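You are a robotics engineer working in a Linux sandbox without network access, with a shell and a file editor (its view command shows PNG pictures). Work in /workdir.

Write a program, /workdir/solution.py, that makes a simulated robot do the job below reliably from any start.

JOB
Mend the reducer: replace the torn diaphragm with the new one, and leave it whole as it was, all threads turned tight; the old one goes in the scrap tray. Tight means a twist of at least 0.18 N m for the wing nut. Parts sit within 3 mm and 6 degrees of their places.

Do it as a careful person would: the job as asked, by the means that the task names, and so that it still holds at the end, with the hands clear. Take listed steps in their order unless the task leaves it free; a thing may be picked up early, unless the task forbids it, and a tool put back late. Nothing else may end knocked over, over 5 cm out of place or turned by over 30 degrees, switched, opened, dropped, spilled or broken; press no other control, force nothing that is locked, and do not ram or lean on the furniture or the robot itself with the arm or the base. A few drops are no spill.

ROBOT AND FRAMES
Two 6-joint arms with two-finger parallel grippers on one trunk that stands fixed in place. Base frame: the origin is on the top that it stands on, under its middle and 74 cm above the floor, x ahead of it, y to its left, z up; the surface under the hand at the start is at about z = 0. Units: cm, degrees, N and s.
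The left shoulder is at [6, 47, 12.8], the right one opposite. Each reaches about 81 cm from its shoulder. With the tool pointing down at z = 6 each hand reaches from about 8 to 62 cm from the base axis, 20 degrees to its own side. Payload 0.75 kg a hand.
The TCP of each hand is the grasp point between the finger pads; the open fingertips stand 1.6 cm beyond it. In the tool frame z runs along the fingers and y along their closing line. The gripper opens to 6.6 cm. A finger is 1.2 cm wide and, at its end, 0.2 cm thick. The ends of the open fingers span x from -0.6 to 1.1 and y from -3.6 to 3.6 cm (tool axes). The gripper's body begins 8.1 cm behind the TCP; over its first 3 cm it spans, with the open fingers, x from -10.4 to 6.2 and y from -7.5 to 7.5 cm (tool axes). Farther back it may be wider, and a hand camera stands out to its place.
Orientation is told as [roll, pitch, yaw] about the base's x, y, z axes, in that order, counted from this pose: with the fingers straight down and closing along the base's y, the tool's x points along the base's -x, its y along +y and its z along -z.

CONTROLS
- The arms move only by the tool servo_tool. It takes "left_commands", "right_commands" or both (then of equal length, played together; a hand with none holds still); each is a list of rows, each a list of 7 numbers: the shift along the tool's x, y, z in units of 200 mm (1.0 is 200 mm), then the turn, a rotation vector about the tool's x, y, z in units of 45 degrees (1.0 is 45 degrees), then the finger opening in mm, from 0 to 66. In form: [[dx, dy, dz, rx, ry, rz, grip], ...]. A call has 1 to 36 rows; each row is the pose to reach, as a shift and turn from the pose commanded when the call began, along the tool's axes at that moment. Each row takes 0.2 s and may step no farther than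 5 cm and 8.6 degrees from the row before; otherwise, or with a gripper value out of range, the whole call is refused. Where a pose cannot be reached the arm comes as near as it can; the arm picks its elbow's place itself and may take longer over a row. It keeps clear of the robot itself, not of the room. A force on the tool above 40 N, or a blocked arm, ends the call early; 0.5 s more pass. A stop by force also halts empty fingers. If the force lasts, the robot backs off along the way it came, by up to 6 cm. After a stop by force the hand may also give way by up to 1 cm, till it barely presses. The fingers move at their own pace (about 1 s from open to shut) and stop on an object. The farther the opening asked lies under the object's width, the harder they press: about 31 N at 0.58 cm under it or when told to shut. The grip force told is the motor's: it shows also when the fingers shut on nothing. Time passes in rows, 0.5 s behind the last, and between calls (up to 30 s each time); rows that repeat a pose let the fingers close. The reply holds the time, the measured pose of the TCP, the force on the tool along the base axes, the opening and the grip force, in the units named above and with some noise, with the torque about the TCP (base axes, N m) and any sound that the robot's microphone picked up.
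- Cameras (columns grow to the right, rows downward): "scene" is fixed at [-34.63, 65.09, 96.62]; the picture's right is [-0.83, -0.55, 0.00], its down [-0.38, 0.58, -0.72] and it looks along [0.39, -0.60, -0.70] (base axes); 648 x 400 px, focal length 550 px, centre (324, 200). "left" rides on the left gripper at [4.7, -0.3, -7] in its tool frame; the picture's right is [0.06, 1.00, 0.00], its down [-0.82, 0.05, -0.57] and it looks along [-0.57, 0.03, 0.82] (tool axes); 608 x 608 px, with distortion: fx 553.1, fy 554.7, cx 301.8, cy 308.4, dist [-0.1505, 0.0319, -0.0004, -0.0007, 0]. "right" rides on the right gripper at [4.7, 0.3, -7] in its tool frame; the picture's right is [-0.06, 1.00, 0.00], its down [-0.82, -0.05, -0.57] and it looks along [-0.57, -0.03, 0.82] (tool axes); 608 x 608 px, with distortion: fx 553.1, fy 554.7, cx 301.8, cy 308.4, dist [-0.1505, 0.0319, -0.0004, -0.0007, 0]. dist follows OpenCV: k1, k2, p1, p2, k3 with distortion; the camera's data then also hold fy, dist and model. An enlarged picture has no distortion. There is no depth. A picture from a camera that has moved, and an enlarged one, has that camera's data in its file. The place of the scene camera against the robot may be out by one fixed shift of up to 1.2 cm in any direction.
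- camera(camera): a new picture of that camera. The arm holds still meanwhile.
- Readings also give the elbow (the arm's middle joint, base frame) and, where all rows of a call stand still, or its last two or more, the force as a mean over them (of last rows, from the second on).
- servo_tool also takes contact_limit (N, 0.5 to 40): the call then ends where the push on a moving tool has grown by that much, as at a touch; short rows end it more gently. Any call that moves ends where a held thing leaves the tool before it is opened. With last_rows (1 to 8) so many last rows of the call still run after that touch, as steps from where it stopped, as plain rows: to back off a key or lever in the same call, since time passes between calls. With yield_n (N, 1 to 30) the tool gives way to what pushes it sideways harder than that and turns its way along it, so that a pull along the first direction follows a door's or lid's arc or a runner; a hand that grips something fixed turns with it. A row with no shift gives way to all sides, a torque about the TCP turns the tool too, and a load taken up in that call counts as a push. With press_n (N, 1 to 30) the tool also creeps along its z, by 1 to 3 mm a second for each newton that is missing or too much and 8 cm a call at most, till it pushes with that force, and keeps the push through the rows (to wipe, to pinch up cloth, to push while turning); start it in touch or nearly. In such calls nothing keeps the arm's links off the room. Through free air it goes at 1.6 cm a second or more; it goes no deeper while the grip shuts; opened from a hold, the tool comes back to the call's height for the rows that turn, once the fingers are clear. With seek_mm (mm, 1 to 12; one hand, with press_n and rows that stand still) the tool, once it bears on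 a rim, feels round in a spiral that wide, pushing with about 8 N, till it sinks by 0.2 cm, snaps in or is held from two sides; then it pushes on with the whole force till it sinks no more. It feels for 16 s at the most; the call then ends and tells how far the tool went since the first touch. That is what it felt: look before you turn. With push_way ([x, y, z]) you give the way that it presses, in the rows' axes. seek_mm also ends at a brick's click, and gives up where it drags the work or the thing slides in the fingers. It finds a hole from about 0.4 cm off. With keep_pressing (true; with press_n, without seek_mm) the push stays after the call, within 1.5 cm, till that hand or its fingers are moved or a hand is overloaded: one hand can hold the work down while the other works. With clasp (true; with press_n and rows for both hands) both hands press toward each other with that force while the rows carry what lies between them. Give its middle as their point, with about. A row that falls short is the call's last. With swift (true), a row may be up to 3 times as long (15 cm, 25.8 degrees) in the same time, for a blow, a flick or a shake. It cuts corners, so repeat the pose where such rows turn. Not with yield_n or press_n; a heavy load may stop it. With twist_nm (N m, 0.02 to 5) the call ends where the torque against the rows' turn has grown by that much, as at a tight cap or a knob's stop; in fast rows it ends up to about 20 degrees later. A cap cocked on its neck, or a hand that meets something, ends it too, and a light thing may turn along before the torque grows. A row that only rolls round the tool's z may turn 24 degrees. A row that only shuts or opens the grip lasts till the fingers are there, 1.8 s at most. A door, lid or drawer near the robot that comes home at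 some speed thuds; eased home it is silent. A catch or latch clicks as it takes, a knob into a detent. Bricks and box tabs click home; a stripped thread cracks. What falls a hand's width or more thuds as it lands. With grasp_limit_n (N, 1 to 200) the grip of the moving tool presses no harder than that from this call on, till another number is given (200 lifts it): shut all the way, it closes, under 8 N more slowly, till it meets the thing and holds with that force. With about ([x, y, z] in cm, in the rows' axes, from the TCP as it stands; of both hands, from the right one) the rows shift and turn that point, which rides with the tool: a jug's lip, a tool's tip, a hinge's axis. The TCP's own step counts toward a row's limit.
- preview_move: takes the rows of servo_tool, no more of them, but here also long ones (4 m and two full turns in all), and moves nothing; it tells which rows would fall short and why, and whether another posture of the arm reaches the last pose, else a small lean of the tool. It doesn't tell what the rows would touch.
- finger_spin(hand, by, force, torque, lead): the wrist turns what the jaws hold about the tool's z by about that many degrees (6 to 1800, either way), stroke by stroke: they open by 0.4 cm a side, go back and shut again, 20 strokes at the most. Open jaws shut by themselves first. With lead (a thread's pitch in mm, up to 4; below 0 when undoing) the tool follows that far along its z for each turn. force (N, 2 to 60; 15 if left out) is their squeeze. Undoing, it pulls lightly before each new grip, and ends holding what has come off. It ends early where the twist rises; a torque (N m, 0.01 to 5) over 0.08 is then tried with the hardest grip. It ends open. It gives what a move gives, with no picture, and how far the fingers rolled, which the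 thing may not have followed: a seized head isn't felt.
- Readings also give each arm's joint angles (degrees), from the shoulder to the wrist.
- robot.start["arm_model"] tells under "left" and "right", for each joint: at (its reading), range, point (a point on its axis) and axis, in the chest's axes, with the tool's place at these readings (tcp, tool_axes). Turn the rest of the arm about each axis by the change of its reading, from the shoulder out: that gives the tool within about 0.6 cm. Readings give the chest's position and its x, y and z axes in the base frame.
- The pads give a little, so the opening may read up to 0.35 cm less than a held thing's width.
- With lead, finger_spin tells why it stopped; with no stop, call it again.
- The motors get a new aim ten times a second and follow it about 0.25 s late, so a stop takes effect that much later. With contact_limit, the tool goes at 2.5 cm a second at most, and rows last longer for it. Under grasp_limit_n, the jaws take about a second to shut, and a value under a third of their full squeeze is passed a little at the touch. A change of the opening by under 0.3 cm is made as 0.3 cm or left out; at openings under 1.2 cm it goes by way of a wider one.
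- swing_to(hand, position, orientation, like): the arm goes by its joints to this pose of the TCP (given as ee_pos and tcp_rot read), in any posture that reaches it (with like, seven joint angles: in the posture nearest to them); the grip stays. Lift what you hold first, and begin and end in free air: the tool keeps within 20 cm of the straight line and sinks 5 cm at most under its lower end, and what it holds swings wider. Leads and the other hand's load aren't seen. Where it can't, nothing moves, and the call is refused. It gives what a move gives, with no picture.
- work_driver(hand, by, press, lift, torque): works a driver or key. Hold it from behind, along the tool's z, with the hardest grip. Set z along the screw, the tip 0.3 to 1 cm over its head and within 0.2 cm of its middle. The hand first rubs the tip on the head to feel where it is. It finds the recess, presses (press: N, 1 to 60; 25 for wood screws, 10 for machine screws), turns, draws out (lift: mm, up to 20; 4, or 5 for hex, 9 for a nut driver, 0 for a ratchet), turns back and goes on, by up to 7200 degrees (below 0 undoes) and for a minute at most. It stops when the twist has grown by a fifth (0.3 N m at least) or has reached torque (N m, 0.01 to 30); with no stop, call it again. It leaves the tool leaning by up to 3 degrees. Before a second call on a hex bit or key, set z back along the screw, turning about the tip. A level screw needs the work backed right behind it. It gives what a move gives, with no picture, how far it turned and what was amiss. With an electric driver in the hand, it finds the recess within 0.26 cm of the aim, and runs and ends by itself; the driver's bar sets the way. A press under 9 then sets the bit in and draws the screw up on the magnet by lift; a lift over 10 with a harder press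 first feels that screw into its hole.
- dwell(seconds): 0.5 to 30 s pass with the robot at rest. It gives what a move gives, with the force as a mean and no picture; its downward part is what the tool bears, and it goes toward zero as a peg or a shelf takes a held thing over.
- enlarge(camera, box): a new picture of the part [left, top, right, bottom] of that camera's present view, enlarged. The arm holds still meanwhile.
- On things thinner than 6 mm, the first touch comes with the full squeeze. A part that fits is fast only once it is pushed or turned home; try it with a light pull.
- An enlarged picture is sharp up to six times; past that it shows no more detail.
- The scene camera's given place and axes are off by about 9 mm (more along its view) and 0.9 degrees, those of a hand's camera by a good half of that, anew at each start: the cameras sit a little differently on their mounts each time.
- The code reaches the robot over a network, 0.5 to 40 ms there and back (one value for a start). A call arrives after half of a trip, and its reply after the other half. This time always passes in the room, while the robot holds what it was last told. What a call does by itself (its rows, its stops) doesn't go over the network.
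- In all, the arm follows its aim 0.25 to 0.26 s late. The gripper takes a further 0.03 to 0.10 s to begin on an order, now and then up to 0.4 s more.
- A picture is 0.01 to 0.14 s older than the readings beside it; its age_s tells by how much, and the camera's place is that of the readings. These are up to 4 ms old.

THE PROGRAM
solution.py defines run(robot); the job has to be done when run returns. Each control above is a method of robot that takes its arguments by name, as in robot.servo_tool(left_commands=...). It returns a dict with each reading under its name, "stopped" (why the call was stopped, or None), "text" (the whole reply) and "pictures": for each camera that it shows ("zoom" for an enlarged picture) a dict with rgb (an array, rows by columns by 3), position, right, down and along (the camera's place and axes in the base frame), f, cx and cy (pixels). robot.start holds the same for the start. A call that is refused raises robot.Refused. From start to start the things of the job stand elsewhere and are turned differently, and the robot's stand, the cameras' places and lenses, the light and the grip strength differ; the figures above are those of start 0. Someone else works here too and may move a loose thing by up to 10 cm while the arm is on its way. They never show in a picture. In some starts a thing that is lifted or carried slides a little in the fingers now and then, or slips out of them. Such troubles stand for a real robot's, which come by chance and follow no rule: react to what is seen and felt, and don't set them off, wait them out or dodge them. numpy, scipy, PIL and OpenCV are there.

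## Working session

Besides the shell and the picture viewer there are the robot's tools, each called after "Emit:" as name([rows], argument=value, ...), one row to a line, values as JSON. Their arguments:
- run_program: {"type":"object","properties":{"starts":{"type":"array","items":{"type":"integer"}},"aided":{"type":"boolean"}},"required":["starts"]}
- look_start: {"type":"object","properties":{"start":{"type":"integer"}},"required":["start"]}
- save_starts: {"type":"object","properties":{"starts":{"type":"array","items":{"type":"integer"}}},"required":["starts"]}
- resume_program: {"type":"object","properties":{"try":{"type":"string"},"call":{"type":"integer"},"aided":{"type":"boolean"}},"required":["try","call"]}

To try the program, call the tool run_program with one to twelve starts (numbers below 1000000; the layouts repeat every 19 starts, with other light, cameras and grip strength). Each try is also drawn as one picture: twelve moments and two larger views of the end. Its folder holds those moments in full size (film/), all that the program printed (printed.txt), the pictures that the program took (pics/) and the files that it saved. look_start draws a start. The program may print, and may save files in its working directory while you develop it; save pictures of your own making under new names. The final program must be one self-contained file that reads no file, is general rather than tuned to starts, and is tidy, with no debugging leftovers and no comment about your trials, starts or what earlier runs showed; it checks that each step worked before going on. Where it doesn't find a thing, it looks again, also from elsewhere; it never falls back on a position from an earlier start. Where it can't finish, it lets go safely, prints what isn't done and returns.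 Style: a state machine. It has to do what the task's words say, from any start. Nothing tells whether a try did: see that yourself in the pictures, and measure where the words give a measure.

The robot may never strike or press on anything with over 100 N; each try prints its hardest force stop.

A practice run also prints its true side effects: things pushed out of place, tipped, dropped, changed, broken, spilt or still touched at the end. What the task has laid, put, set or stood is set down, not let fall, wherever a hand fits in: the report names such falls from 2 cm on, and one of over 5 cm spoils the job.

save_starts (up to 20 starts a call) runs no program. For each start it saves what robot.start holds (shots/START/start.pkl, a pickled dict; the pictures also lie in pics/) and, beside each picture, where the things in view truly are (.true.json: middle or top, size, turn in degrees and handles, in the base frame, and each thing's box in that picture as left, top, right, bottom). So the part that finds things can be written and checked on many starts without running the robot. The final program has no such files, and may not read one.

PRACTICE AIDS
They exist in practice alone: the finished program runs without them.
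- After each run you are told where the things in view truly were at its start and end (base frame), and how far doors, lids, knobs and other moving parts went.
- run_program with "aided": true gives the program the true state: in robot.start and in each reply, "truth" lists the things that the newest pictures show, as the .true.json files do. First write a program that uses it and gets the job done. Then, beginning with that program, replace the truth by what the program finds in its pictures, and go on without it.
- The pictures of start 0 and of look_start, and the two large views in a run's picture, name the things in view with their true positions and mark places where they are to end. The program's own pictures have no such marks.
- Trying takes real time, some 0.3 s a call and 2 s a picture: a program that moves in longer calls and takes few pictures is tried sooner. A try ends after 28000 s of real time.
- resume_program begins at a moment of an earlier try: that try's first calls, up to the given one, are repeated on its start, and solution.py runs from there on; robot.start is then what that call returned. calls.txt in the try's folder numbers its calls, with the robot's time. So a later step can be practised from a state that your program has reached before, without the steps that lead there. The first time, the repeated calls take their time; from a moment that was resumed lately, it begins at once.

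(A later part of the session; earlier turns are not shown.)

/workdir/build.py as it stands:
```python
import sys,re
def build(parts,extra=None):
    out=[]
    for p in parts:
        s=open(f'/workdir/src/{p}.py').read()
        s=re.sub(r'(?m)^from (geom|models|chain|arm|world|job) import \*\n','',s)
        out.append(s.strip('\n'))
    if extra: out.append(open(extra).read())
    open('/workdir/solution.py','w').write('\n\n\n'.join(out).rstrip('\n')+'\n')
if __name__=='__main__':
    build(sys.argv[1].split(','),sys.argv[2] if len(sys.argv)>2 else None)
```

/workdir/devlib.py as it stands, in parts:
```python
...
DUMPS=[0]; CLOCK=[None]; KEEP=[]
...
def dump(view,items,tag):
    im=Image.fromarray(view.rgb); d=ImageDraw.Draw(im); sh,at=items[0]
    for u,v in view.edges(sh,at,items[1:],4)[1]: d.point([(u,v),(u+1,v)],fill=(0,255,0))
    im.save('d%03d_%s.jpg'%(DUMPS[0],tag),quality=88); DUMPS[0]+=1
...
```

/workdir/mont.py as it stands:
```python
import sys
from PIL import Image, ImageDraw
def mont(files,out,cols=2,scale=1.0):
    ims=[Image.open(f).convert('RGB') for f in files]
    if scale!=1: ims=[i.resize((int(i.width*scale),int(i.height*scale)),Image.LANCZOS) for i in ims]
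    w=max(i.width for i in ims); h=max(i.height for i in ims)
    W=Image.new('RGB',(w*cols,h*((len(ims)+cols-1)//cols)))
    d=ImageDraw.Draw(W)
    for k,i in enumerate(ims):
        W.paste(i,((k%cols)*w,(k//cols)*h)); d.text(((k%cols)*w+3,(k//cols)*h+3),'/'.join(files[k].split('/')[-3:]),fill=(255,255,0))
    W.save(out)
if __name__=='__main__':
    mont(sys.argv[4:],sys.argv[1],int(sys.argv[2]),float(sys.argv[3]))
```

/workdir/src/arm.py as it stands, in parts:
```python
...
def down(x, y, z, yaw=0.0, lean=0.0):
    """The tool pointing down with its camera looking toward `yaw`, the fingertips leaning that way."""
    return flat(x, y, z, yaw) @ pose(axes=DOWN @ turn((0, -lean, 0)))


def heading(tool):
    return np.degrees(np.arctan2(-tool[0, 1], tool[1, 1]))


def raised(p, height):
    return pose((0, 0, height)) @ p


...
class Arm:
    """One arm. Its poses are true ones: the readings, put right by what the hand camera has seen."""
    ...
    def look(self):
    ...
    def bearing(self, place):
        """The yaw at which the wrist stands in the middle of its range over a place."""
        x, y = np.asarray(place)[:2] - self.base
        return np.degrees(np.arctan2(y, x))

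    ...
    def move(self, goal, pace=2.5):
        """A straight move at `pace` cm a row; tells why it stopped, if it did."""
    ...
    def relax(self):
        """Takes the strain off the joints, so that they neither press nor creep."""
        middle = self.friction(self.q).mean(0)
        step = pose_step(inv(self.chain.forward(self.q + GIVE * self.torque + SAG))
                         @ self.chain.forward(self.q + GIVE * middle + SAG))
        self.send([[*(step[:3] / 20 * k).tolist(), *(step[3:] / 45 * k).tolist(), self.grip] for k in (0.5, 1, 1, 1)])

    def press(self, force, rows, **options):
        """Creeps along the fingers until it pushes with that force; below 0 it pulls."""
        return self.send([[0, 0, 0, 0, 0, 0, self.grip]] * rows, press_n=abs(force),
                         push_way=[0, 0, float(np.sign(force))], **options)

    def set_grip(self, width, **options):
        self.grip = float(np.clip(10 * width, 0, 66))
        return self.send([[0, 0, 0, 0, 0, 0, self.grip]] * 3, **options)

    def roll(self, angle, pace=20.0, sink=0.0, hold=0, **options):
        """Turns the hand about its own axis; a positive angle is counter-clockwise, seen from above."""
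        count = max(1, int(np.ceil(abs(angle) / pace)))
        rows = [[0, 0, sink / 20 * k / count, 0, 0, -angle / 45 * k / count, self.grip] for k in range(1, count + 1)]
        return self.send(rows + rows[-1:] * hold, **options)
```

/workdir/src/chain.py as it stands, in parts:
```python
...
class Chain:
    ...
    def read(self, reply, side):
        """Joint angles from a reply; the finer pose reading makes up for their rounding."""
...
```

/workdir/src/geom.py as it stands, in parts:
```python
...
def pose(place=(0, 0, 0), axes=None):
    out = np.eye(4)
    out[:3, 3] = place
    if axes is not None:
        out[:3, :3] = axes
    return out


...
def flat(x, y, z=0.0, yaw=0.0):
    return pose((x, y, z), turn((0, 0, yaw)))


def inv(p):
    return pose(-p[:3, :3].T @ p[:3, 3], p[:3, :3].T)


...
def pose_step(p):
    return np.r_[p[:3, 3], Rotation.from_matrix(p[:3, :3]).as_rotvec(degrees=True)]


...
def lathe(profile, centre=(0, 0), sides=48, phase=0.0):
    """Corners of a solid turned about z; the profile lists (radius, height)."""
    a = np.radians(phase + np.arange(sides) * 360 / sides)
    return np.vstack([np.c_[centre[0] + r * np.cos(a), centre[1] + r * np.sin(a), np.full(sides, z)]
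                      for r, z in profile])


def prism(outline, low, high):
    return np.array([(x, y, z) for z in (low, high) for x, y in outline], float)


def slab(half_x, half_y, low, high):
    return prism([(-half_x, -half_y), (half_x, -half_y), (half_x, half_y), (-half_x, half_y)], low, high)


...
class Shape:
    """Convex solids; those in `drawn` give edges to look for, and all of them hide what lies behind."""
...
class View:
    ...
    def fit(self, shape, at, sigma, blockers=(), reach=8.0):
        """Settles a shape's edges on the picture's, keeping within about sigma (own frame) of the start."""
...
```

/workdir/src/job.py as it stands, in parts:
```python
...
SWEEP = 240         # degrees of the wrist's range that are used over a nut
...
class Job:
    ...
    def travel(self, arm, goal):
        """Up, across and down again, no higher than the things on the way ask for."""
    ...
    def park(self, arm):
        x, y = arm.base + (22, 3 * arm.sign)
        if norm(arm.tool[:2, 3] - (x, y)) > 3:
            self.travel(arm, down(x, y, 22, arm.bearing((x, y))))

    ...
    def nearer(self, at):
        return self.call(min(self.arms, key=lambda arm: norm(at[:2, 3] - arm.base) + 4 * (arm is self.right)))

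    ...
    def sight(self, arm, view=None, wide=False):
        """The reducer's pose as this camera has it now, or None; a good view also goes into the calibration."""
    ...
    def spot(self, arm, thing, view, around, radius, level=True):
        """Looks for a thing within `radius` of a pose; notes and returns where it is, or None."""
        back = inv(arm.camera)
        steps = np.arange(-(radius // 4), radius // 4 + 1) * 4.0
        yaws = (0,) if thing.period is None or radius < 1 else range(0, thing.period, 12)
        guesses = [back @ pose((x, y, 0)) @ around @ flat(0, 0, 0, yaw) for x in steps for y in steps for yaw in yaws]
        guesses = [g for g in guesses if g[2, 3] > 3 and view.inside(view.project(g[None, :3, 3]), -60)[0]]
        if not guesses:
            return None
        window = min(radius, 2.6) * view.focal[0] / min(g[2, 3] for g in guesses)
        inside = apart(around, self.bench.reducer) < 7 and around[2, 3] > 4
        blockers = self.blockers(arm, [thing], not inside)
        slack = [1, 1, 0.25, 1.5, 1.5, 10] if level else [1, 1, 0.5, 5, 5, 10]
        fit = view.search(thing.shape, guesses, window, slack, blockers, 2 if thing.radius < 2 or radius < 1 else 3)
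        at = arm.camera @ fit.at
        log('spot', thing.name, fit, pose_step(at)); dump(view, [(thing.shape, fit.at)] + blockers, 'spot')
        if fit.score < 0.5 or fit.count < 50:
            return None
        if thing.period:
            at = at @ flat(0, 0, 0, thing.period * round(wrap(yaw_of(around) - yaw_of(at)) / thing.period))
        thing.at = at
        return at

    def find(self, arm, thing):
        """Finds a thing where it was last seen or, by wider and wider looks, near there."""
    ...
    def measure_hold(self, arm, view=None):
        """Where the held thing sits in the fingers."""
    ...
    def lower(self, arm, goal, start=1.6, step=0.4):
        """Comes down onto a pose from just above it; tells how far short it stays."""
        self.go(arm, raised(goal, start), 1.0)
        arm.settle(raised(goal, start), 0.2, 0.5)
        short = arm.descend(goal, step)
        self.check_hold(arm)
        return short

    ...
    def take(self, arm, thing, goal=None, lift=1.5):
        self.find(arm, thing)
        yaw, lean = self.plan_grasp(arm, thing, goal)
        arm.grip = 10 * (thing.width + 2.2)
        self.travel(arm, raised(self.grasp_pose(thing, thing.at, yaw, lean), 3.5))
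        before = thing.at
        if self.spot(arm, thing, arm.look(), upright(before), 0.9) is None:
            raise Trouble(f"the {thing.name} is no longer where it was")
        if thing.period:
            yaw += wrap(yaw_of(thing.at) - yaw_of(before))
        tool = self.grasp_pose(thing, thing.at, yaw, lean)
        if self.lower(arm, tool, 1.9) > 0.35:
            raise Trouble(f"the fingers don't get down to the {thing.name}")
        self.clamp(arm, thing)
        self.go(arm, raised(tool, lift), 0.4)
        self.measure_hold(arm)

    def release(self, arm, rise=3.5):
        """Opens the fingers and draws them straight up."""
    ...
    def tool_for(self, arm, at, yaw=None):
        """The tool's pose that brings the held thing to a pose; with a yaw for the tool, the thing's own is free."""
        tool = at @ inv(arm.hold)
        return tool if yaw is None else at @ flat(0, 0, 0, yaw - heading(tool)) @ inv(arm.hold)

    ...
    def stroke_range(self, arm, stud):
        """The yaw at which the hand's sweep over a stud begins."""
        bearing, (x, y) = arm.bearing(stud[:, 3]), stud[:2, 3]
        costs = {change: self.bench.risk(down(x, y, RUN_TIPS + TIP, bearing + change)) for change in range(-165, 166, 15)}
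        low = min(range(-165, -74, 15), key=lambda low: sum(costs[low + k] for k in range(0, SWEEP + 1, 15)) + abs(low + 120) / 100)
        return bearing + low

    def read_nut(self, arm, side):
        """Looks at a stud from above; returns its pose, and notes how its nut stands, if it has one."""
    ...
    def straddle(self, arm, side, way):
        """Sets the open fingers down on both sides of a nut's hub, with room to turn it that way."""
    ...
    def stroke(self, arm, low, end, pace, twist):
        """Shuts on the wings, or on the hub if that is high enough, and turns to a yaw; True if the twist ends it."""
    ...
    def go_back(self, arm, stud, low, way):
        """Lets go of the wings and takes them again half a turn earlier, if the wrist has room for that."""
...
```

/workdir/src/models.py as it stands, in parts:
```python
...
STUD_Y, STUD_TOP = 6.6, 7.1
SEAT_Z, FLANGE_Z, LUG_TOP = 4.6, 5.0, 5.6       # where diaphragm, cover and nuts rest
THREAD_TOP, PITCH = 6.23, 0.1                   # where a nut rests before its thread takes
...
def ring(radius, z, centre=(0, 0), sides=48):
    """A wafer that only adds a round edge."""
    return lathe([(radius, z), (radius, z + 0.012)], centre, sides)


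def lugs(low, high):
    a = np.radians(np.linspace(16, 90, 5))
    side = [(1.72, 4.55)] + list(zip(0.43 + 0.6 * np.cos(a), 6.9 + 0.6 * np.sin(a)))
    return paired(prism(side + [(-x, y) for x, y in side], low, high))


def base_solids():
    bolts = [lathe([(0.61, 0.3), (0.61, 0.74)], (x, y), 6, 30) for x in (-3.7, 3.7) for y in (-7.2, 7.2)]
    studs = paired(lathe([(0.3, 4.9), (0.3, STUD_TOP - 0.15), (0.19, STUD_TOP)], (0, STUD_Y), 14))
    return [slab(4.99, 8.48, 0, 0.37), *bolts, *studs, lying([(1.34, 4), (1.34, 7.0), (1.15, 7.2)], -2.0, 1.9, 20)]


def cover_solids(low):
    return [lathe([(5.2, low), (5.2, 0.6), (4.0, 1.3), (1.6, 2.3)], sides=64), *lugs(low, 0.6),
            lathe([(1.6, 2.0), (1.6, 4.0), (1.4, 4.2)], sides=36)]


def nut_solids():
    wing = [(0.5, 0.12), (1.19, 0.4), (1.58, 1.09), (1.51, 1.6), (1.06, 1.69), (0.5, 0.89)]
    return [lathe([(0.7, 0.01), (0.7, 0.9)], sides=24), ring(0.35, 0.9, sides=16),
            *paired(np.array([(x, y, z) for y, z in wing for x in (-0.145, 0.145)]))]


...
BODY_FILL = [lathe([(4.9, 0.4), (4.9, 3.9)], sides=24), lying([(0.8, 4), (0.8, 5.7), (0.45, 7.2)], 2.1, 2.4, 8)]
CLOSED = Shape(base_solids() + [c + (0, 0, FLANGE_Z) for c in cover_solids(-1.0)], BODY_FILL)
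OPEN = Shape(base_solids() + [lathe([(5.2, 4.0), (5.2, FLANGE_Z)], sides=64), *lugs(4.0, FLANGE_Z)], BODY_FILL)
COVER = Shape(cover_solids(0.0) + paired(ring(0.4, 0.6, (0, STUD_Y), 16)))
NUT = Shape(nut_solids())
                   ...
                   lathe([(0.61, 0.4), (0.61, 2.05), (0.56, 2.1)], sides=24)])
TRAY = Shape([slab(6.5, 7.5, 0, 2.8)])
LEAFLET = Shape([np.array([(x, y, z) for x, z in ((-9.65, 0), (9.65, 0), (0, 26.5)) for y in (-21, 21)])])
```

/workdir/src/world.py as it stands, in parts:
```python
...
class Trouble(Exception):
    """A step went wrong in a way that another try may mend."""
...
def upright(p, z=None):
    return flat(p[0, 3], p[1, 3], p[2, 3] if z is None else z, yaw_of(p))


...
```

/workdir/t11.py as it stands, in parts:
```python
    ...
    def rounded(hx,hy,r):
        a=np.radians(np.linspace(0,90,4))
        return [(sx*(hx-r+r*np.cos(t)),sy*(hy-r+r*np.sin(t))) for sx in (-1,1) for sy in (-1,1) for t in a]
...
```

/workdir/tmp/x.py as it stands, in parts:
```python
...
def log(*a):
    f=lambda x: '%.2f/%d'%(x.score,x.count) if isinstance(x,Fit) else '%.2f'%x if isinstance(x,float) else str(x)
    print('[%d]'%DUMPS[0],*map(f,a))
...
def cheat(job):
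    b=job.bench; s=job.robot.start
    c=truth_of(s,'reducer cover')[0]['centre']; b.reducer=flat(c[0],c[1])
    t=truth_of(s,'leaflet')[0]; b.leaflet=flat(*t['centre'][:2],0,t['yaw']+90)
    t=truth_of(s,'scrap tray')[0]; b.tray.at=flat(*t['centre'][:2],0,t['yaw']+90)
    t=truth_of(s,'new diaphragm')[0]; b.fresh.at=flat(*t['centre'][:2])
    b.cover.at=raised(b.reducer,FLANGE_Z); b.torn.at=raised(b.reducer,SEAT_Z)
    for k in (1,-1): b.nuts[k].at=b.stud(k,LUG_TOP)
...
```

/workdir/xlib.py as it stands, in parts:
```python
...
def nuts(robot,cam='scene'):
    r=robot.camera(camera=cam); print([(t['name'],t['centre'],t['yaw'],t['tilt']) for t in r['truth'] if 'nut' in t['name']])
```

View /workdir/tmp/m.png

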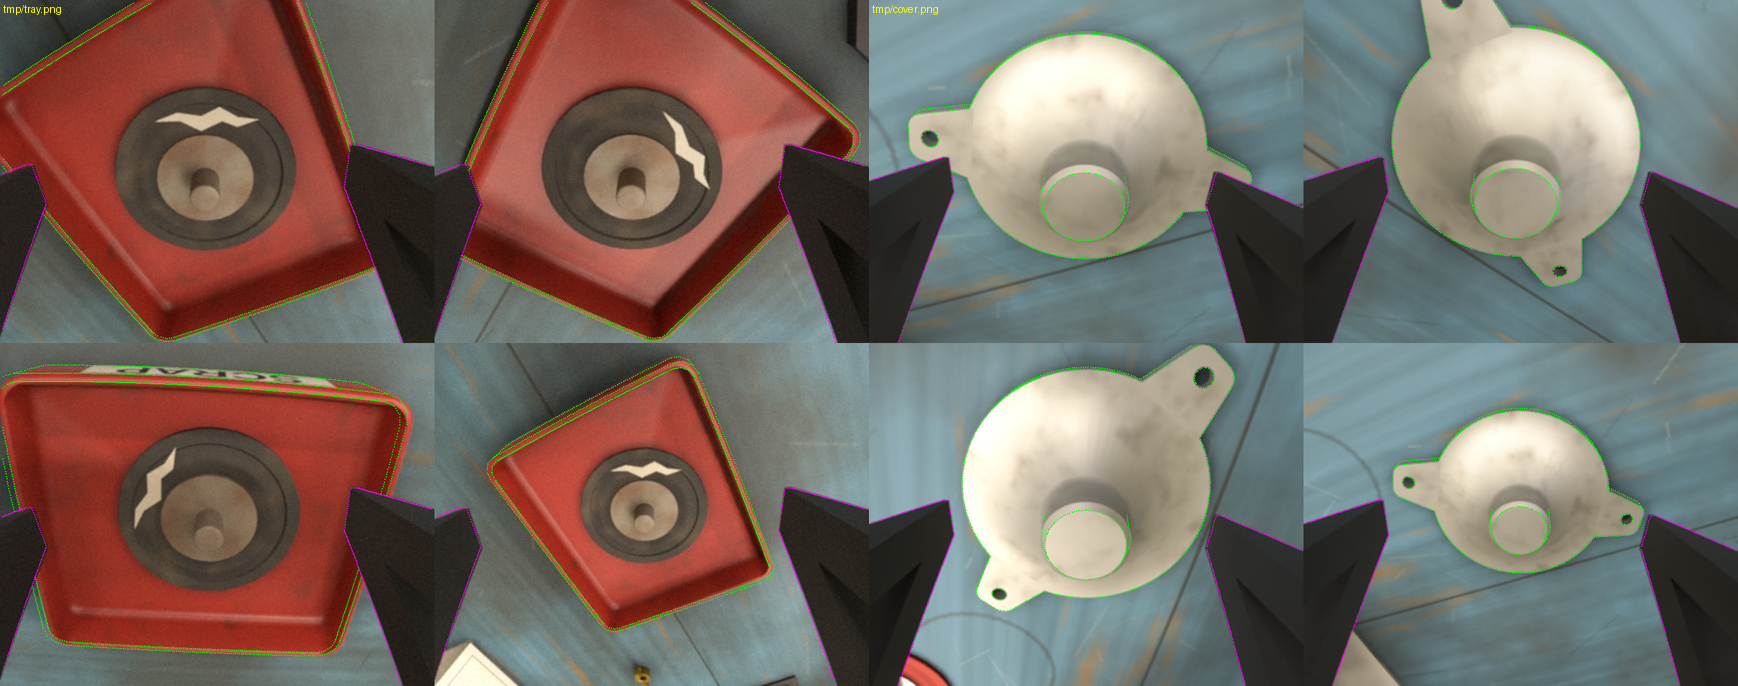

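```bash
cd /workdir; python3 - <<'E'
s=open('src/models.py').read()
s=s.replace("side = [(1.72, 4.55)] + list(zip(0.43 + 0.6 * np.cos(a), 6.9 + 0.6 * np.sin(a)))","side = [(1.67, 4.55)] + list(zip(0.43 + 0.6 * np.cos(a), 6.89 + 0.6 * np.sin(a)))")
s=s.replace("*lugs(low, 0.6),\n            lathe([(1.6, 2.0), (1.6, 4.0), (1.4, 4.2)], sides=36)]","*lugs(low, 0.6),\n            lathe([(1.59, 2.0), (1.59, 4.0), (1.4, 4.2)], sides=36)]")
s=s.replace("wing = [(0.5, 0.12), (1.19, 0.4), (1.58, 1.09), (1.51, 1.6), (1.06, 1.69), (0.5, 0.89)]","wing = [(0.5, 0.12), (1.15, 0.36), (1.55, 1.08), (1.46, 1.59), (1.04, 1.67), (0.5, 0.83)]")
s=s.replace("lathe([(0.7, 0.01), (0.7, 0.9)], sides=24), ring(0.35, 0.9, sides=16)","lathe([(0.7, 0), (0.7, 0.85)], sides=24), ring(0.335, 0.85, sides=16)").replace("(-0.145, 0.145)","(-0.14, 0.14)")
s=s.replace("OPEN = Shape(base_solids() + [lathe([(5.2, 4.0), (5.2, FLANGE_Z)], sides=64), *lugs(4.0, FLANGE_Z)], BODY_FILL)",
"OPEN = Shape(base_solids() + [lathe([(5.2, 4.15), (5.2, FLANGE_Z)], sides=64), *lugs(3.8, FLANGE_Z),\n                              ring(4.43, FLANGE_Z, sides=64)], BODY_FILL)")
s=s.replace("ring(0.4, 0.6, (0, STUD_Y), 16)","ring(0.36, 0.6, (0, STUD_Y), 16)")
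s=s.replace("TRAY = Shape([slab(6.5, 7.5, 0, 2.8)])","TRAY = Shape([rounded(6.47, 7.47, 1.0, 0, 2.65), rounded(6.23, 7.23, 0.8, 2.65, 2.662)])")
s=s.replace('''def lugs(''','''def rounded(half_x, half_y, radius, low, high):
    return prism([(x * (half_x - radius + radius * np.cos(a)), y * (half_y - radius + radius * np.sin(a)))
                  for x in (-1, 1) for y in (-1, 1) for a in np.radians([0, 30, 60, 90])], low, high)


def lugs(''')
open('src/models.py','w').write(s)

s=open('src/job.py').read()
s+='''
    def fit_on(self, arm, seat, entry, yaw=None):
        """Brings the held thing down onto a seat (a pose on the reducer), whose guide begins at the height `entry`."""
        bench, thing = self.bench, arm.held
        depth, aside = entry - seat[2, 3], np.zeros(3)
        for k in range(6):
            self.travel(arm, raised(self.tool_for(arm, bench.reducer @ seat, yaw), depth + 1.5))
            view = arm.look()
            self.measure_hold(arm, view)
            reducer = None if thing is bench.cover else self.sight(arm, view)
            at = upright((bench.reducer if reducer is None else reducer) @ seat)
            tool = pose(aside) @ self.tool_for(arm, at, yaw)
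            short = self.lower(arm, raised(tool, depth - 0.3), 1.6, 0.3)
            log('entry', short, pose_step(inv(at) @ arm.tool @ arm.hold), arm.force)
            arm.press(4.0, 8 + int(8 * depth))
            height = (arm.tool @ arm.hold)[2, 3] - at[2, 3]
            log('pressed', pose_step(inv(at) @ arm.tool @ arm.hold), arm.force)
            self.measure_hold(arm)
            height = (arm.tool @ arm.hold)[2, 3] - at[2, 3]
            log('seen', pose_step(inv(at) @ arm.tool @ arm.hold))
            if height < min(0.5 * depth, 0.45):
                return
            arm.relax()
        raise Trouble(f"the {thing.name} doesn't go into its place")

    def new_in(self):
        bench = self.bench
        arm = self.nearer(bench.fresh.at)
        seat = flat(0, 0, SEAT_Z)
        self.take(arm, bench.fresh, bench.reducer @ seat)
        self.fit_on(arm, seat, FLANGE_Z + 0.1, arm.bearing(bench.reducer[:, 3]))
        self.release(arm)
        self.find(arm, bench.fresh)

    def cover_on(self):
        bench = self.bench
        arm = self.nearer(bench.cover.at)
        seat = flat(0, 0, FLANGE_Z)
        self.take(arm, bench.cover, bench.reducer @ seat)
        self.fit_on(arm, seat, STUD_TOP)
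        self.release(arm)
        self.find(arm, bench.cover)

    def nut_on(self, side):
        bench, nut = self.bench, self.bench.nuts[side]
        arm = self.nearer(bench.stud(side))
        self.take(arm, nut)
        low = self.stroke_range(arm, bench.stud(side))
        self.fit_on(arm, flat(0, side * STUD_Y, THREAD_TOP), STUD_TOP, low + SWEEP - 30)
        self.release(arm)
        stud, low = self.straddle(arm, side, -1)
        for strokes in range(20):
            if self.stroke(arm, low, low + 20, 12.0 if strokes < 10 else 7.0, 0.15):
                break
            self.go_back(arm, stud, low, -1)
        arm.set_grip(2.2)
        self.release(arm)

    def tighten(self, side, top=0.33):
        bench, nut = self.bench, self.bench.nuts[side]
        arm = self.nearer(bench.stud(side))
        stud, low = self.straddle(arm, side, -1)
        arm.set_grip(0)
        for _ in range(40):
            arm.roll(-3.0, hold=1)
            twist = arm.reply[arm.side + "_wrist_torque"][2]
            log('tighten', round(heading(arm.tool), 1), twist, arm.gap, arm.force, arm.tool[:3, 3], arm.reply.get('sound'), arm.reply['stopped'])
            if twist > top:
                break
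        arm.relax()
        arm.set_grip(2.2)
        self.release(arm)
        self.read_nut(arm, side)
'''
open('src/job.py','w').write(s)
E
cat > e5.py <<'E'
def run(robot):
    j=Job(robot); cheat(j); b=j.bench
    for a in j.arms: a.move(down(*(a.tool[:3,3]+(-8,6*a.sign,2))))
    j.park(j.right)
    for name,args in [('nut_off',(1,)),('nut_off',(-1,)),('cover_off',()),('torn_out',()),('new_in',()),('cover_on',()),('nut_on',(1,)),('nut_on',(-1,)),('tighten',(-1,)),('tighten',(1,)),('tighten',(-1,))]:
        log('=====',name,args,j.left.reply['time'])
        getattr(j,name)(*args)
E
cat > mk.sh <<'E'
cd /workdir; cat devlib.py $1 > tmp/x.py; python3 build.py geom,models,chain,arm,world,job tmp/x.py
E
sh mk.sh e5.py
```

```text
(no output)
```

Emit:
run_program(starts=[0], aided=true)

```text
start 0: the program crashed; ended at 499 s after 282 calls; force stops 0; side effects: none; picture: runs/026_start0/film.png
truly, at the start (base frame, cm): new diaphragm middle [22.4, 20.3, 1.1], turned 78.0 degrees; reducer cover middle [14.5, 4.0, 7.1], turned -90.0 degrees; wing nut middle [14.5, 10.6, 6.5], turned -90.0 degrees; wing nut middle [14.5, -2.6, 6.5], turned -90.0 degrees; scrap top [14.5, -27.0, 0.4], turned -90.0 degrees; leaflet middle [43.0, -0.9, 13.3], turned -89.0 degrees; scrap tray middle [14.5, -27.0, 1.4], turned -90.0 degrees
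truly, at the end (base frame, cm): new diaphragm middle [22.4, 20.3, 1.1], turned 78.0 degrees; reducer cover middle [32.2, 36.0, 2.1], turned -113.0 degrees; wing nut middle [10.1, 19.4, 0.9], turned -104.0 degrees; torn diaphragm middle [14.5, 4.0, 5.7], turned -90.0 degrees; scrap top [14.5, -27.0, 0.4], turned -90.0 degrees; leaflet middle [43.0, -0.9, 13.3], turned -89.0 degrees; scrap tray middle [14.5, -27.0, 1.4], turned -90.0 degrees
.16]
[13] sight right 0.60/971 [-0.04  0.08  0.1  -0.06 -0.    0.15]
[14] sight right 0.62/915 [ 0.06 -0.01 -0.03  0.02 -0.18  0.05]
[15] sight right 0.63/734 [ 0.04  0.01 -0.01  0.06 -0.07  0.06]
[16] errors [ 0.44 -0.38 -0.03 -0.08  0.82  1.6   0.56  0.02  0.01  0.5  -0.37  1.41  0.64  0.16  0.22] 0.83/256
[16] sight right 0.54/775 [ 0.05  0.01 -0.01  0.2   0.05  0.01]
[17] nut -1 0.67/156 [-0.01  0.06  5.59  0.08  0.18 -0.15]
[18] stroke 149 [14.32 -2.7   8.45] -0.06 0.88 None
[18] stroke 149 [14.5  -2.62  8.31] -0.02 0.90 None
[18] stroke 148 [14.59 -2.67  8.15] -0.07 1.22 None
[18] stroke 149 [14.5  -2.63  8.1 ] -0.04 1.24 None
[18] stroke 148 [14.57 -2.67  7.99] -0.09 1.22 None
[18] stroke 149 [14.6  -2.7   8.41] 0.00 1.22 None
[18] stroke 148 [14.4  -2.71  8.57] -0.04 0.88 None
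[18] stroke 148 [14.5  -2.6   8.12] -0.10 1.24 None
[18] stroke 148 [14.58 -2.68  8.08] -0.07 1.22 None
[18] stroke 149 [14.51 -2.62  8.05] -0.03 1.24 None
[18] stroke 149 [14.68 -2.71  8.4 ] -0.08 1.22 None
[18] pull 0.01 [ 0.48 -4.02 -8.48] 1.20
[18] stroke 148 [14.57 -2.68  8.41] -0.04 1.24 None
[18] pull 0.65 [-0.46  1.28 -4.38] 1.20
[18] hold wing nut 0.46/236 [  -0.02    0.06   -2.09    1.95    4.66 -109.31] 1.20
[19] hold wing nut 0.48/225 [   0.03    0.07   -2.17    2.38    4.6  -110.4 ] 1.20
[20] set down wing nut 0.10 [-1.9 -1.5 -3.1]
[20] ===== cover_off () 227.90
[20] spot cover 0.56/472 [14.5   4.    5.05 -0.04 -0.01  0.07]
[21] spot cover 0.57/544 [14.53  3.99  5.02  0.03 -0.12  0.03]
[22] hold cover 0.67/543 [ 0.04 -0.04 -4.39 -0.5  -0.17 -0.06] 3.16
[23] hold cover 0.70/544 [ 0.04 -0.04 -4.38 -0.49 -0.1  -0.07] 3.16
[24] set down cover -0.05 [-1.8  0.8 -2.3]
[24] ===== torn_out () 487.80
[24] spot torn diaphragm 0.62/469 [14.5   4.03  4.75 -0.01  0.03 -0.46]
[25] spot torn diaphragm 0.50/488 [14.56  4.02  4.84 -0.05  1.17 -0.78]
Traceback (most recent call last):
  File "solution.py", line 1197, in run
    getattr(j,name)(*args)
    ~~~~~~~~~~~~~~~^^^^^^^
  File "solution.py", line 1087, in torn_out
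    self.take(arm, bench.torn, lift=3.5)
    ~~~~~~~~~^^^^^^^^^^^^^^^^^^^^^^^^^^^
  File "solution.py", line 935, in take
    raise Trouble(f"the {thing.name} is no longer where it was")
<run_path>.Trouble: the torn diaphragm is no longer where it was
```

```bash
cd /workdir; R=runs/026_start0; python3 mont.py tmp/m.png 3 0.9 $R/d008_hold.jpg $R/d018_hold.jpg $R/d021_spot.jpg $R/d022_hold.jpg $R/d024_spot.jpg $R/d025_spot.jpg
```

```text
(no output)
```

View /workdir/tmp/m.png

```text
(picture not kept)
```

```bash
cd /workdir; df -h . | tail -1; ls runs/026_start0/pics | head; cat >> devlib.py <<'E'
META=[]
def _look(self):
    r=self.robot.camera(camera=self.side); pic=r['pictures'][self.side]
    class R:
        def camera(s,**k): return r
    keep=self.robot; self.robot=R()
    try: v=_old_look(self)
    finally: self.robot=keep
    META.append(dict(n=DUMPS[0],side=self.side,q=self.q,errors=self.errors,mount=self.mount,tool=self.tool,gap=self.gap,held=self.held and self.held.name,hold=self.hold,truth=r.get('truth'),time=r.get('time'),stage=STAGE[0],pic={k:x for k,x in pic.items() if k!='rgb'},jpg=cv2.imencode('.png',pic['rgb'])[1] if self.held is not None else None))
    pickle.dump(META[-1],open('meta.pkl','ab'))
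    return v
STAGE=['']
_old_look=Arm.look; Arm.look=_look
E
sed -i "s/        log('=====',name,args,j.left.reply\['time'\])/        log('=====',name,args); STAGE[0]=name/" e5.py
python3 - <<'E'
s=open('/workdir/src/job.py').read()
s=s.replace("if fit.score < 0.5 or fit.count < 50:","if fit.score < (0.35 if radius < 1 else 0.45) or fit.count < 50:")
s=s.replace("slack = [1, 1, 0.25, 1.5, 1.5, 10] if level","slack = [1, 1, 0.04, 0.3, 0.3, 10] if level")
s=s.replace("        before = thing.at\n        if self.spot(arm, thing, arm.look(), upright(before), 0.9) is None:","        before = thing.at\n        if self.spot(arm, thing, arm.look(), upright(before), 0.9) is None:")
open('/workdir/src/job.py','w').write(s)
E
sh mk.sh e5.py
```

```text
/dev/vda        252G  2.0G   80G   3% /
000_left.json
000_left.png
000_right.json
000_right.png
000_scene.json
000_scene.png
006_left.json
006_left.png
009_left.json
009_left.png
```

Emit:
run_program(starts=[0], aided=true)

```text
start 0: the program ran to its end; ended at 1213 s after 744 calls; force stops 0; side effects: none; picture: runs/027_start0/film.png
truly, at the start (base frame, cm): new diaphragm middle [22.4, 20.3, 1.1], turned 78.0 degrees; reducer cover middle [14.5, 4.0, 7.1], turned -90.0 degrees; wing nut middle [14.5, 10.6, 6.5], turned -90.0 degrees; wing nut middle [14.5, -2.6, 6.5], turned -90.0 degrees; scrap top [14.5, -27.0, 0.4], turned -90.0 degrees; leaflet middle [43.0, -0.9, 13.3], turned -89.0 degrees; scrap tray middle [14.5, -27.0, 1.4], turned -90.0 degrees
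truly, at the end (base frame, cm): reducer cover middle [14.4, 4.0, 7.1], turned -90.0 degrees; wing nut middle [14.5, 10.6, 6.5], turned -21.0 degrees; wing nut middle [14.5, -2.6, 6.5], turned 106.0 degrees; torn diaphragm middle [14.7, -26.5, 1.5], turned -29.0 degrees; scrap top [14.5, -27.0, 0.4], turned -90.0 degrees; scrap tray middle [14.5, -27.0, 1.4], turned -90.0 degrees; leaflet middle [43.0, -0.9, 13.3], turned -89.0 degrees
t 1 0.71/140 [ 0.09  0.    5.66 -0.12 -0.17 83.94]
[67] tighten -8.40 0.07 1.28 [-1.2 -1.7 -0.1] [14.74 10.61  7.62] None None
[67] tighten -11.20 0.07 1.28 [-0.3 -0.9  0.1] [14.75 10.6   7.62] None None
[67] tighten -14.30 0.07 1.26 [-0.7 -0.5 -3.1] [14.74 10.57  7.65] None None
[67] tighten -17.70 0.02 1.26 [-0.8 -0.2 -2.6] [14.74 10.57  7.66] None None
[67] tighten -20.40 0.02 1.24 [-0.1 -1.1 -0.5] [14.74 10.55  7.67] None None
[67] tighten -23.60 0.03 1.22 [-1.   0.8  0. ] [14.73 10.55  7.68] None None
[67] tighten -26.40 0.07 1.20 [-0.1  0.5 -0.5] [14.72 10.54  7.68] None None
[67] tighten -28.90 0.11 1.20 [-2.1  4.3 -5.2] [14.72 10.54  7.69] None None
[67] tighten -31.90 0.17 1.20 [ 0.3 -1.3 -0.4] [14.71 10.51  7.7 ] None None
[67] tighten -34.70 0.16 1.22 [-1.   0.3  0.6] [14.7  10.52  7.69] None None
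[67] tighten -37.80 0.23 1.22 [-0.7 -0.8  0.1] [14.69 10.5   7.7 ] None None
[67] tighten -40.50 0.25 1.22 [-0.8 -0.6  0.6] [14.7  10.49  7.69] None None
[67] tighten -43.40 0.27 1.24 [-1.8  1.  -0.6] [14.68 10.48  7.7 ] None None
[67] tighten -46.60 0.29 1.24 [-2.   4.8 -3. ] [14.67 10.46  7.7 ] None None
[67] tighten -49.70 0.29 1.26 [-3.   2.2 -2.8] [14.67 10.46  7.68] None None
[67] tighten -52.20 0.33 1.26 [-1.6 -0.3  0.3] [14.66 10.44  7.68] None None
[67] tighten -54.90 0.35 1.26 [-1.9  1.  -2.1] [14.66 10.44  7.69] None None
[67] sight left 0.51/607 [-0.03 -0.   -0.    0.23 -0.18 -0.09]
[68] nut 1 0.73/135 [ 0.1  -0.01  5.57 -0.09 -0.1  69.79]
[69] ===== tighten (-1,)
[69] sight right 0.51/722 [ 0.07  0.03 -0.    0.44 -0.63 -0.5 ]
[70] nut -1 0.66/190 [ 0.11 -0.    5.76 -0.39  0.93 18.35]
[71] tighten 105.50 0.04 1.28 [2.  4.9 2.3] [14.59 -2.63  7.62] None None
[71] tighten 102.80 0.12 1.28 [2.  4.9 1.5] [14.59 -2.64  7.62] None None
[71] tighten 99.50 0.04 1.26 [0.6 1.6 0.3] [14.59 -2.64  7.62] None None
[71] tighten 96.30 0.06 1.26 [-0.2  0.5  0.7] [14.59 -2.64  7.62] None None
[71] tighten 93.30 -0.03 1.24 [ 0.4  0.2 -0.3] [14.59 -2.64  7.62] None None
[71] tighten 90.00 -0.08 1.20 [-0.6 -0.2  0.1] [14.58 -2.65  7.62] None None
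[71] tighten 87.70 0.08 1.20 [1.  2.8 1. ] [14.58 -2.66  7.62] None None
[71] tighten 84.90 0.17 1.20 [ 0.4 -0.1 -0.3] [14.58 -2.65  7.63] None None
[71] tighten 82.40 0.28 1.20 [ 1.5  2.8 -0.7] [14.58 -2.65  7.63] None None
[71] tighten 80.00 0.37 1.20 [0.9 3.3 1.7] [14.59 -2.63  7.63] None None
[71] sight right 0.47/804 [-0.07  0.01  0.    0.25  0.16  0.12]
[72] nut -1 0.67/156 [ 0.09  0.07  5.61  0.15  0.05 16.42]
```

```bash
cd /workdir; awk '/===== torn_out/{f=1} f' runs/027_start0/printed.txt | cut -c1-170 | head -140
```

```text
[24] ===== torn_out ()
[24] spot torn diaphragm 0.58/464 [14.55  4.02  4.63 -0.1  -0.24 -1.03]
[25] spot torn diaphragm 0.62/480 [14.58  4.02  4.63  0.01 -0.33 -1.32]
[26] hold torn diaphragm 0.67/535 [-0.07  0.01 -2.7  -0.14  0.14 -6.63] 1.16
[27] hold torn diaphragm 0.71/536 [-0.07  0.01 -2.7  -0.14  0.07 -6.58] 1.16
[28] set down torn diaphragm -0.06 [-1.   2.5  8.8]
[28] ===== new_in ()
[28] spot new diaphragm 0.81/435 [22.38 20.23 -0.02  0.01 -0.05  1.78]
[29] spot new diaphragm 0.86/525 [22.35 20.22 -0.01 -0.03 -0.07  1.65]
[30] hold new diaphragm 0.77/604 [ 0.04 -0.02 -2.65  0.08  0.14 59.62] 1.16
[31] hold new diaphragm 0.78/595 [ 0.04 -0.02 -2.67  0.33 -0.11 58.2 ] 1.16
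[32] sight left 0.49/482 [-0.05 -0.03 -0.02  0.03  0.14 -0.  ]
[33] entry 0.03 [ -0.05  -0.02   0.23   0.17   0.45 -20.46] [-0.5  0.   1.8]
[33] pressed [ -0.06  -0.03   0.04   0.18   0.5  -20.45] [-0.78  1.37  7.36]
[33] hold new diaphragm 0.76/599 [ 0.04  0.   -2.64  0.42 -0.84 57.9 ] 1.16
[34] seen [ -0.04  -0.02   0.07  -0.2   -0.1  -20.75]
[34] spot new diaphragm 0.75/429 [ 14.4    3.98   4.63   0.    -0.03 -21.37]
[35] ===== cover_on ()
[35] spot cover 0.69/443 [ 32.12  36.21  -0.11   0.02  -0.08 -26.54]
[36] spot cover 0.63/541 [ 32.1   36.18  -0.03   0.08  -0.07 -26.57]
[37] hold cover 0.69/543 [-0.05  0.01 -4.44  0.41 -0.26 -0.16] 3.16
[38] hold cover 0.65/546 [-0.05  0.01 -4.45  0.41 -0.29 -0.17] 3.16
[39] entry -0.08 [-0.02  0.12  1.72  0.58 -0.34 -0.13] [ 0.8 -5.2  2.1]
[39] pressed [-0.04  0.12 -0.02  0.16 -0.37 -0.08] [-0.12 -0.9   4.64]
[39] hold cover 0.66/542 [-0.07  0.01 -4.44  0.33 -0.04 -0.17] 3.16
[40] seen [-0.06  0.12 -0.    0.07 -0.12 -0.08]
[40] spot cover 0.58/466 [14.44  3.98  5.02  0.02 -0.07  0.  ]
[41] ===== nut_on (1,)
[41] spot wing nut 0.75/137 [  9.97  19.71   0.03  -0.08   0.02 166.26]
[42] spot wing nut 0.76/161 [  9.94  19.73   0.03  -0.05   0.03 166.31]
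[43] hold wing nut 0.72/207 [  0.04  -0.01  -1.92   0.83  -0.14 -90.03] 1.28
[44] hold wing nut 0.67/204 [  0.09  -0.01  -2.06   0.4   -0.15 -95.33] 1.28
[45] sight left 0.57/275 [-0.04  0.04 -0.05  0.15 -0.08  0.12]
[46] entry 0.07 [  0.    -0.02   0.64  -0.1   -0.22 -82.32] [0.2 0.5 2.9]
[46] pressed [  0.06  -0.01   0.02   0.06  -0.19 -82.22] [0.27 0.68 7.62]
[46] hold wing nut 0.64/203 [  0.1   -0.02  -2.04   0.49  -0.09 -94.76] 1.28
[47] seen [  0.07  -0.01   0.03   0.14  -0.11 -81.64]
[47] sight left 0.62/298 [-0.01  0.03 -0.05  0.07 -0.39 -0.04]
[48] nut 1 0.69/180 [ 0.1  -0.03  6.26  0.12 -0.28 98.57]
[49] stroke -176 [14.42 10.64  8.26] -0.01 1.28 None
[49] stroke -176 [14.3  10.61  8.24] 0.03 1.28 None
[49] stroke -176 [14.41 10.61  8.23] 0.07 1.28 None
[49] stroke -177 [14.31 10.61  8.26] 0.01 1.28 None
[49] stroke -177 [14.34 10.63  8.2 ] 0.06 1.26 None
[49] stroke -176 [14.37 10.62  8.23] 0.01 1.28 None
[49] stroke -176 [14.36 10.62  8.29] 0.04 1.22 None
[49] stroke -176 [14.37 10.63  8.29] 0.06 1.24 None
[49] stroke -176 [14.38 10.59  8.41] 0.07 0.76 None
[49] stroke -176 [14.34 10.5   8.33] 0.07 0.80 None
[49] stroke -176 [14.54 10.79  8.44] 0.05 0.86 None
[49] stroke -176 [14.66 10.62  8.06] 0.03 1.22 None
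[49] stroke -46 [14.42 10.36  8.47] 0.08 1.08 stopped in row 8 (left hand): the torque grew by the amount asked; the commanded pose is now the measured one
[49] ===== nut_on (-1,)
[49] spot wing nut 0.74/151 [ 22.15 -11.63   0.07  -0.01  -0.02 -47.24]
[50] spot wing nut 0.66/183 [ 22.12 -11.61   0.07  -0.01  -0.01 -47.28]
[51] hold wing nut 0.65/248 [  0.06   0.01  -1.96   0.22  -0.64 -90.03] 1.28
[52] hold wing nut 0.69/247 [  0.07   0.01  -1.96   0.98  -1.18 -89.96] 1.28
[53] sight right 0.55/563 [-0.05 -0.05  0.01  0.12 -0.49 -0.13]
[54] entry -0.01 [ 0.11 -0.03  0.56  0.14 -0.4  49.31] [1.  1.8 4.1]
[54] pressed [ 0.13  0.02  0.03  0.31 -0.54 49.37] [0.85 1.92 8.43]
[54] hold wing nut 0.65/246 [  0.07   0.02  -1.97   2.27  -1.43 -89.91] 1.28
[55] seen [ 0.13  0.01  0.02  0.94  0.5  49.4 ]
[55] sight right 0.53/614 [ 0.01 -0.06  0.02  0.04 -0.38 -0.22]
[56] nut -1 0.72/201 [ 0.13  0.06  6.2   0.25  0.18 46.66]
[57] stroke -50 [14.47 -2.49  7.91] 0.06 1.28 None
[57] stroke -28 [14.61 -2.65  8.07] -0.07 1.28 stopped in row 15 (right hand): the held thing left the tool; the commanded pose is now the measured one
[57] stroke -50 [14.58 -2.64  8.07] 0.03 1.24 None
[57] stroke -50 [14.57 -2.61  8.48] 0.03 1.22 None
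[57] stroke -50 [14.57 -2.59  8.82] 0.06 0.74 None
[57] stroke -50 [14.49 -2.53  8.11] 0.04 1.28 None
[57] stroke -50 [14.32 -2.33  7.98] 0.04 1.24 None
[57] stroke -51 [14.57 -2.58  8.66] 0.03 0.80 None
[57] stroke -50 [14.52 -2.56  8.  ] -0.01 1.26 None
[57] stroke -50 [14.73 -2.76  8.17] 0.14 1.22 None
[57] stroke -50 [14.38 -2.39  8.07] 0.06 1.24 None
[57] stroke -50 [14.54 -2.55  8.05] 0.06 1.22 None
[57] stroke -51 [14.67 -2.77  8.5 ] 0.02 0.88 None
[57] stroke 90 [14.75 -2.52  8.26] 0.07 0.94 stopped in row 9 (right hand): the torque grew by the amount asked; the commanded pose is now the measured one
[57] ===== tighten (-1,)
[57] sight right 0.52/634 [ 0.01 -0.06 -0.    0.   -0.41 -0.21]
[58] nut -1 0.77/165 [ 0.09  0.06  5.58 -0.02  0.41 32.42]
[59] sight right 0.51/723 [-0.04 -0.04 -0.02 -0.08 -0.12 -0.09]
[60] nut -1 0.68/162 [ 0.09  0.07  5.61  0.29  0.06 32.36]
[61] tighten 119.50 0.10 1.28 [3.  8.4 1.8] [14.59 -2.63  7.45] None None
[61] tighten 116.30 0.09 1.28 [3.3 8.1 0.3] [14.59 -2.61  7.45] None None
[61] tighten 113.60 0.06 1.26 [2.  8.6 0.5] [14.59 -2.63  7.45] None None
[61] tighten 110.20 0.07 1.26 [3.4 8.1 0.6] [14.6  -2.64  7.45] None None
[61] tighten 107.10 0.04 1.24 [1.8 4.9 0. ] [14.59 -2.63  7.45] None None
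[61] tighten 103.90 -0.02 1.20 [2.3 8.1 0.1] [14.58 -2.66  7.46] None None
[61] tighten 101.60 0.06 1.20 [2.5 4.7 0.2] [14.58 -2.66  7.45] None None
[61] tighten 98.70 0.15 1.20 [2.4 1.2 0.3] [14.58 -2.66  7.45] None None
[61] tighten 95.80 0.15 1.20 [ 3.5  5.5 -0.7] [14.59 -2.65  7.45] None None
[61] tighten 93.20 0.20 1.20 [ 2.6  8.5 -0.6] [14.59 -2.65  7.45] None None
[61] tighten 90.00 0.26 1.20 [3.  8.5 2.3] [14.59 -2.64  7.45] None None
[61] tighten 87.30 0.29 1.20 [4.6 4.1 0.4] [14.57 -2.64  7.45] None None
[61] tighten 84.40 0.31 1.20 [ 0.5 -0.9 -1.2] [14.58 -2.63  7.45] None None
[61] tighten 81.50 0.36 1.20 [ 2.8  4.8 -0.4] [14.57 -2.63  7.45] None None
[61] sight right 0.47/744 [ 0.05  0.05 -0.01  0.35 -0.6  -0.17]
[62] nut -1 0.68/153 [ 0.08  0.05  5.66  0.12  0.63 18.06]
[63] ===== tighten (1,)
[63] sight left 0.62/296 [-0.03  0.01 -0.05  0.02 -0.17 -0.1 ]
[64] nut 1 0.70/137 [ 0.1   0.01  5.65 -0.04 -0.44 83.9 ]
[65] sight left 0.56/367 [ 0.01  0.   -0.04  0.09 -0.19  0.11]
[66] nut 1 0.71/140 [ 0.09  0.    5.66 -0.12 -0.17 83.94]
[67] tighten -8.40 0.07 1.28 [-1.2 -1.7 -0.1] [14.74 10.61  7.62] None None
[67] tighten -11.20 0.07 1.28 [-0.3 -0.9  0.1] [14.75 10.6   7.62] None None
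[67] tighten -14.30 0.07 1.26 [-0.7 -0.5 -3.1] [14.74 10.57  7.65] None None
[67] tighten -17.70 0.02 1.26 [-0.8 -0.2 -2.6] [14.74 10.57  7.66] None None
[67] tighten -20.40 0.02 1.24 [-0.1 -1.1 -0.5] [14.74 10.55  7.67] None None
[67] tighten -23.60 0.03 1.22 [-1.   0.8  0. ] [14.73 10.55  7.68] None None
[67] tighten -26.40 0.07 1.20 [-0.1  0.5 -0.5] [14.72 10.54  7.68] None None
[67] tighten -28.90 0.11 1.20 [-2.1  4.3 -5.2] [14.72 10.54  7.69] None None
[67] tighten -31.90 0.17 1.20 [ 0.3 -1.3 -0.4] [14.71 10.51  7.7 ] None None
[67] tighten -34.70 0.16 1.22 [-1.   0.3  0.6] [14.7  10.52  7.69] None None
[67] tighten -37.80 0.23 1.22 [-0.7 -0.8  0.1] [14.69 10.5   7.7 ] None None
[67] tighten -40.50 0.25 1.22 [-0.8 -0.6  0.6] [14.7  10.49  7.69] None None
[67] tighten -43.40 0.27 1.24 [-1.8  1.  -0.6] [14.68 10.48  7.7 ] None None
[67] tighten -46.60 0.29 1.24 [-2.   4.8 -3. ] [14.67 10.46  7.7 ] None None
[67] tighten -49.70 0.29 1.26 [-3.   2.2 -2.8] [14.67 10.46  7.68] None None
[67] tighten -52.20 0.33 1.26 [-1.6 -0.3  0.3] [14.66 10.44  7.68] None None
[67] tighten -54.90 0.35 1.26 [-1.9  1.  -2.1] [14.66 10.44  7.69] None None
[67] sight left 0.51/607 [-0.03 -0.   -0.    0.23 -0.18 -0.09]
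[68] nut 1 0.73/135 [ 0.1  -0.01  5.57 -0.09 -0.1  69.79]
[69] ===== tighten (-1,)
[69] sight right 0.51/722 [ 0.07  0.03 -0.    0.44 -0.63 -0.5 ]
[70] nut -1 0.66/190 [ 0.11 -0.    5.76 -0.39  0.93 18.35]
[71] tighten 105.50 0.04 1.28 [2.  4.9 2.3] [14.59 -2.63  7.62] None None
[71] tighten 102.80 0.12 1.28 [2.  4.9 1.5] [14.59 -2.64  7.62] None None
[71] tighten 99.50 0.04 1.26 [0.6 1.6 0.3] [14.59 -2.64  7.62] None None
[71] tighten 96.30 0.06 1.26 [-0.2  0.5  0.7] [14.59 -2.64  7.62] None None
[71] tighten 93.30 -0.03 1.24 [ 0.4  0.2 -0.3] [14.59 -2.64  7.62] None None
[71] tighten 90.00 -0.08 1.20 [-0.6 -0.2  0.1] [14.58 -2.65  7.62] None None
[71] tighten 87.70 0.08 1.20 [1.  2.8 1. ] [14.58 -2.66  7.62] None None
[71] tighten 84.90 0.17 1.20 [ 0.4 -0.1 -0.3] [14.58 -2.65  7.63] None None
[71] tighten 82.40 0.28 1.20 [ 1.5  2.8 -0.7] [14.58 -2.65  7.63] None None
[71] tighten 80.00 0.37 1.20 [0.9 3.3 1.7] [14.59 -2.63  7.63] None None
[71] sight right 0.47/804 [-0.07  0.01  0.    0.25  0.16  0.12]
[72] nut -1 0.67/156 [ 0.09  0.07  5.61  0.15  0.05 16.42]
```

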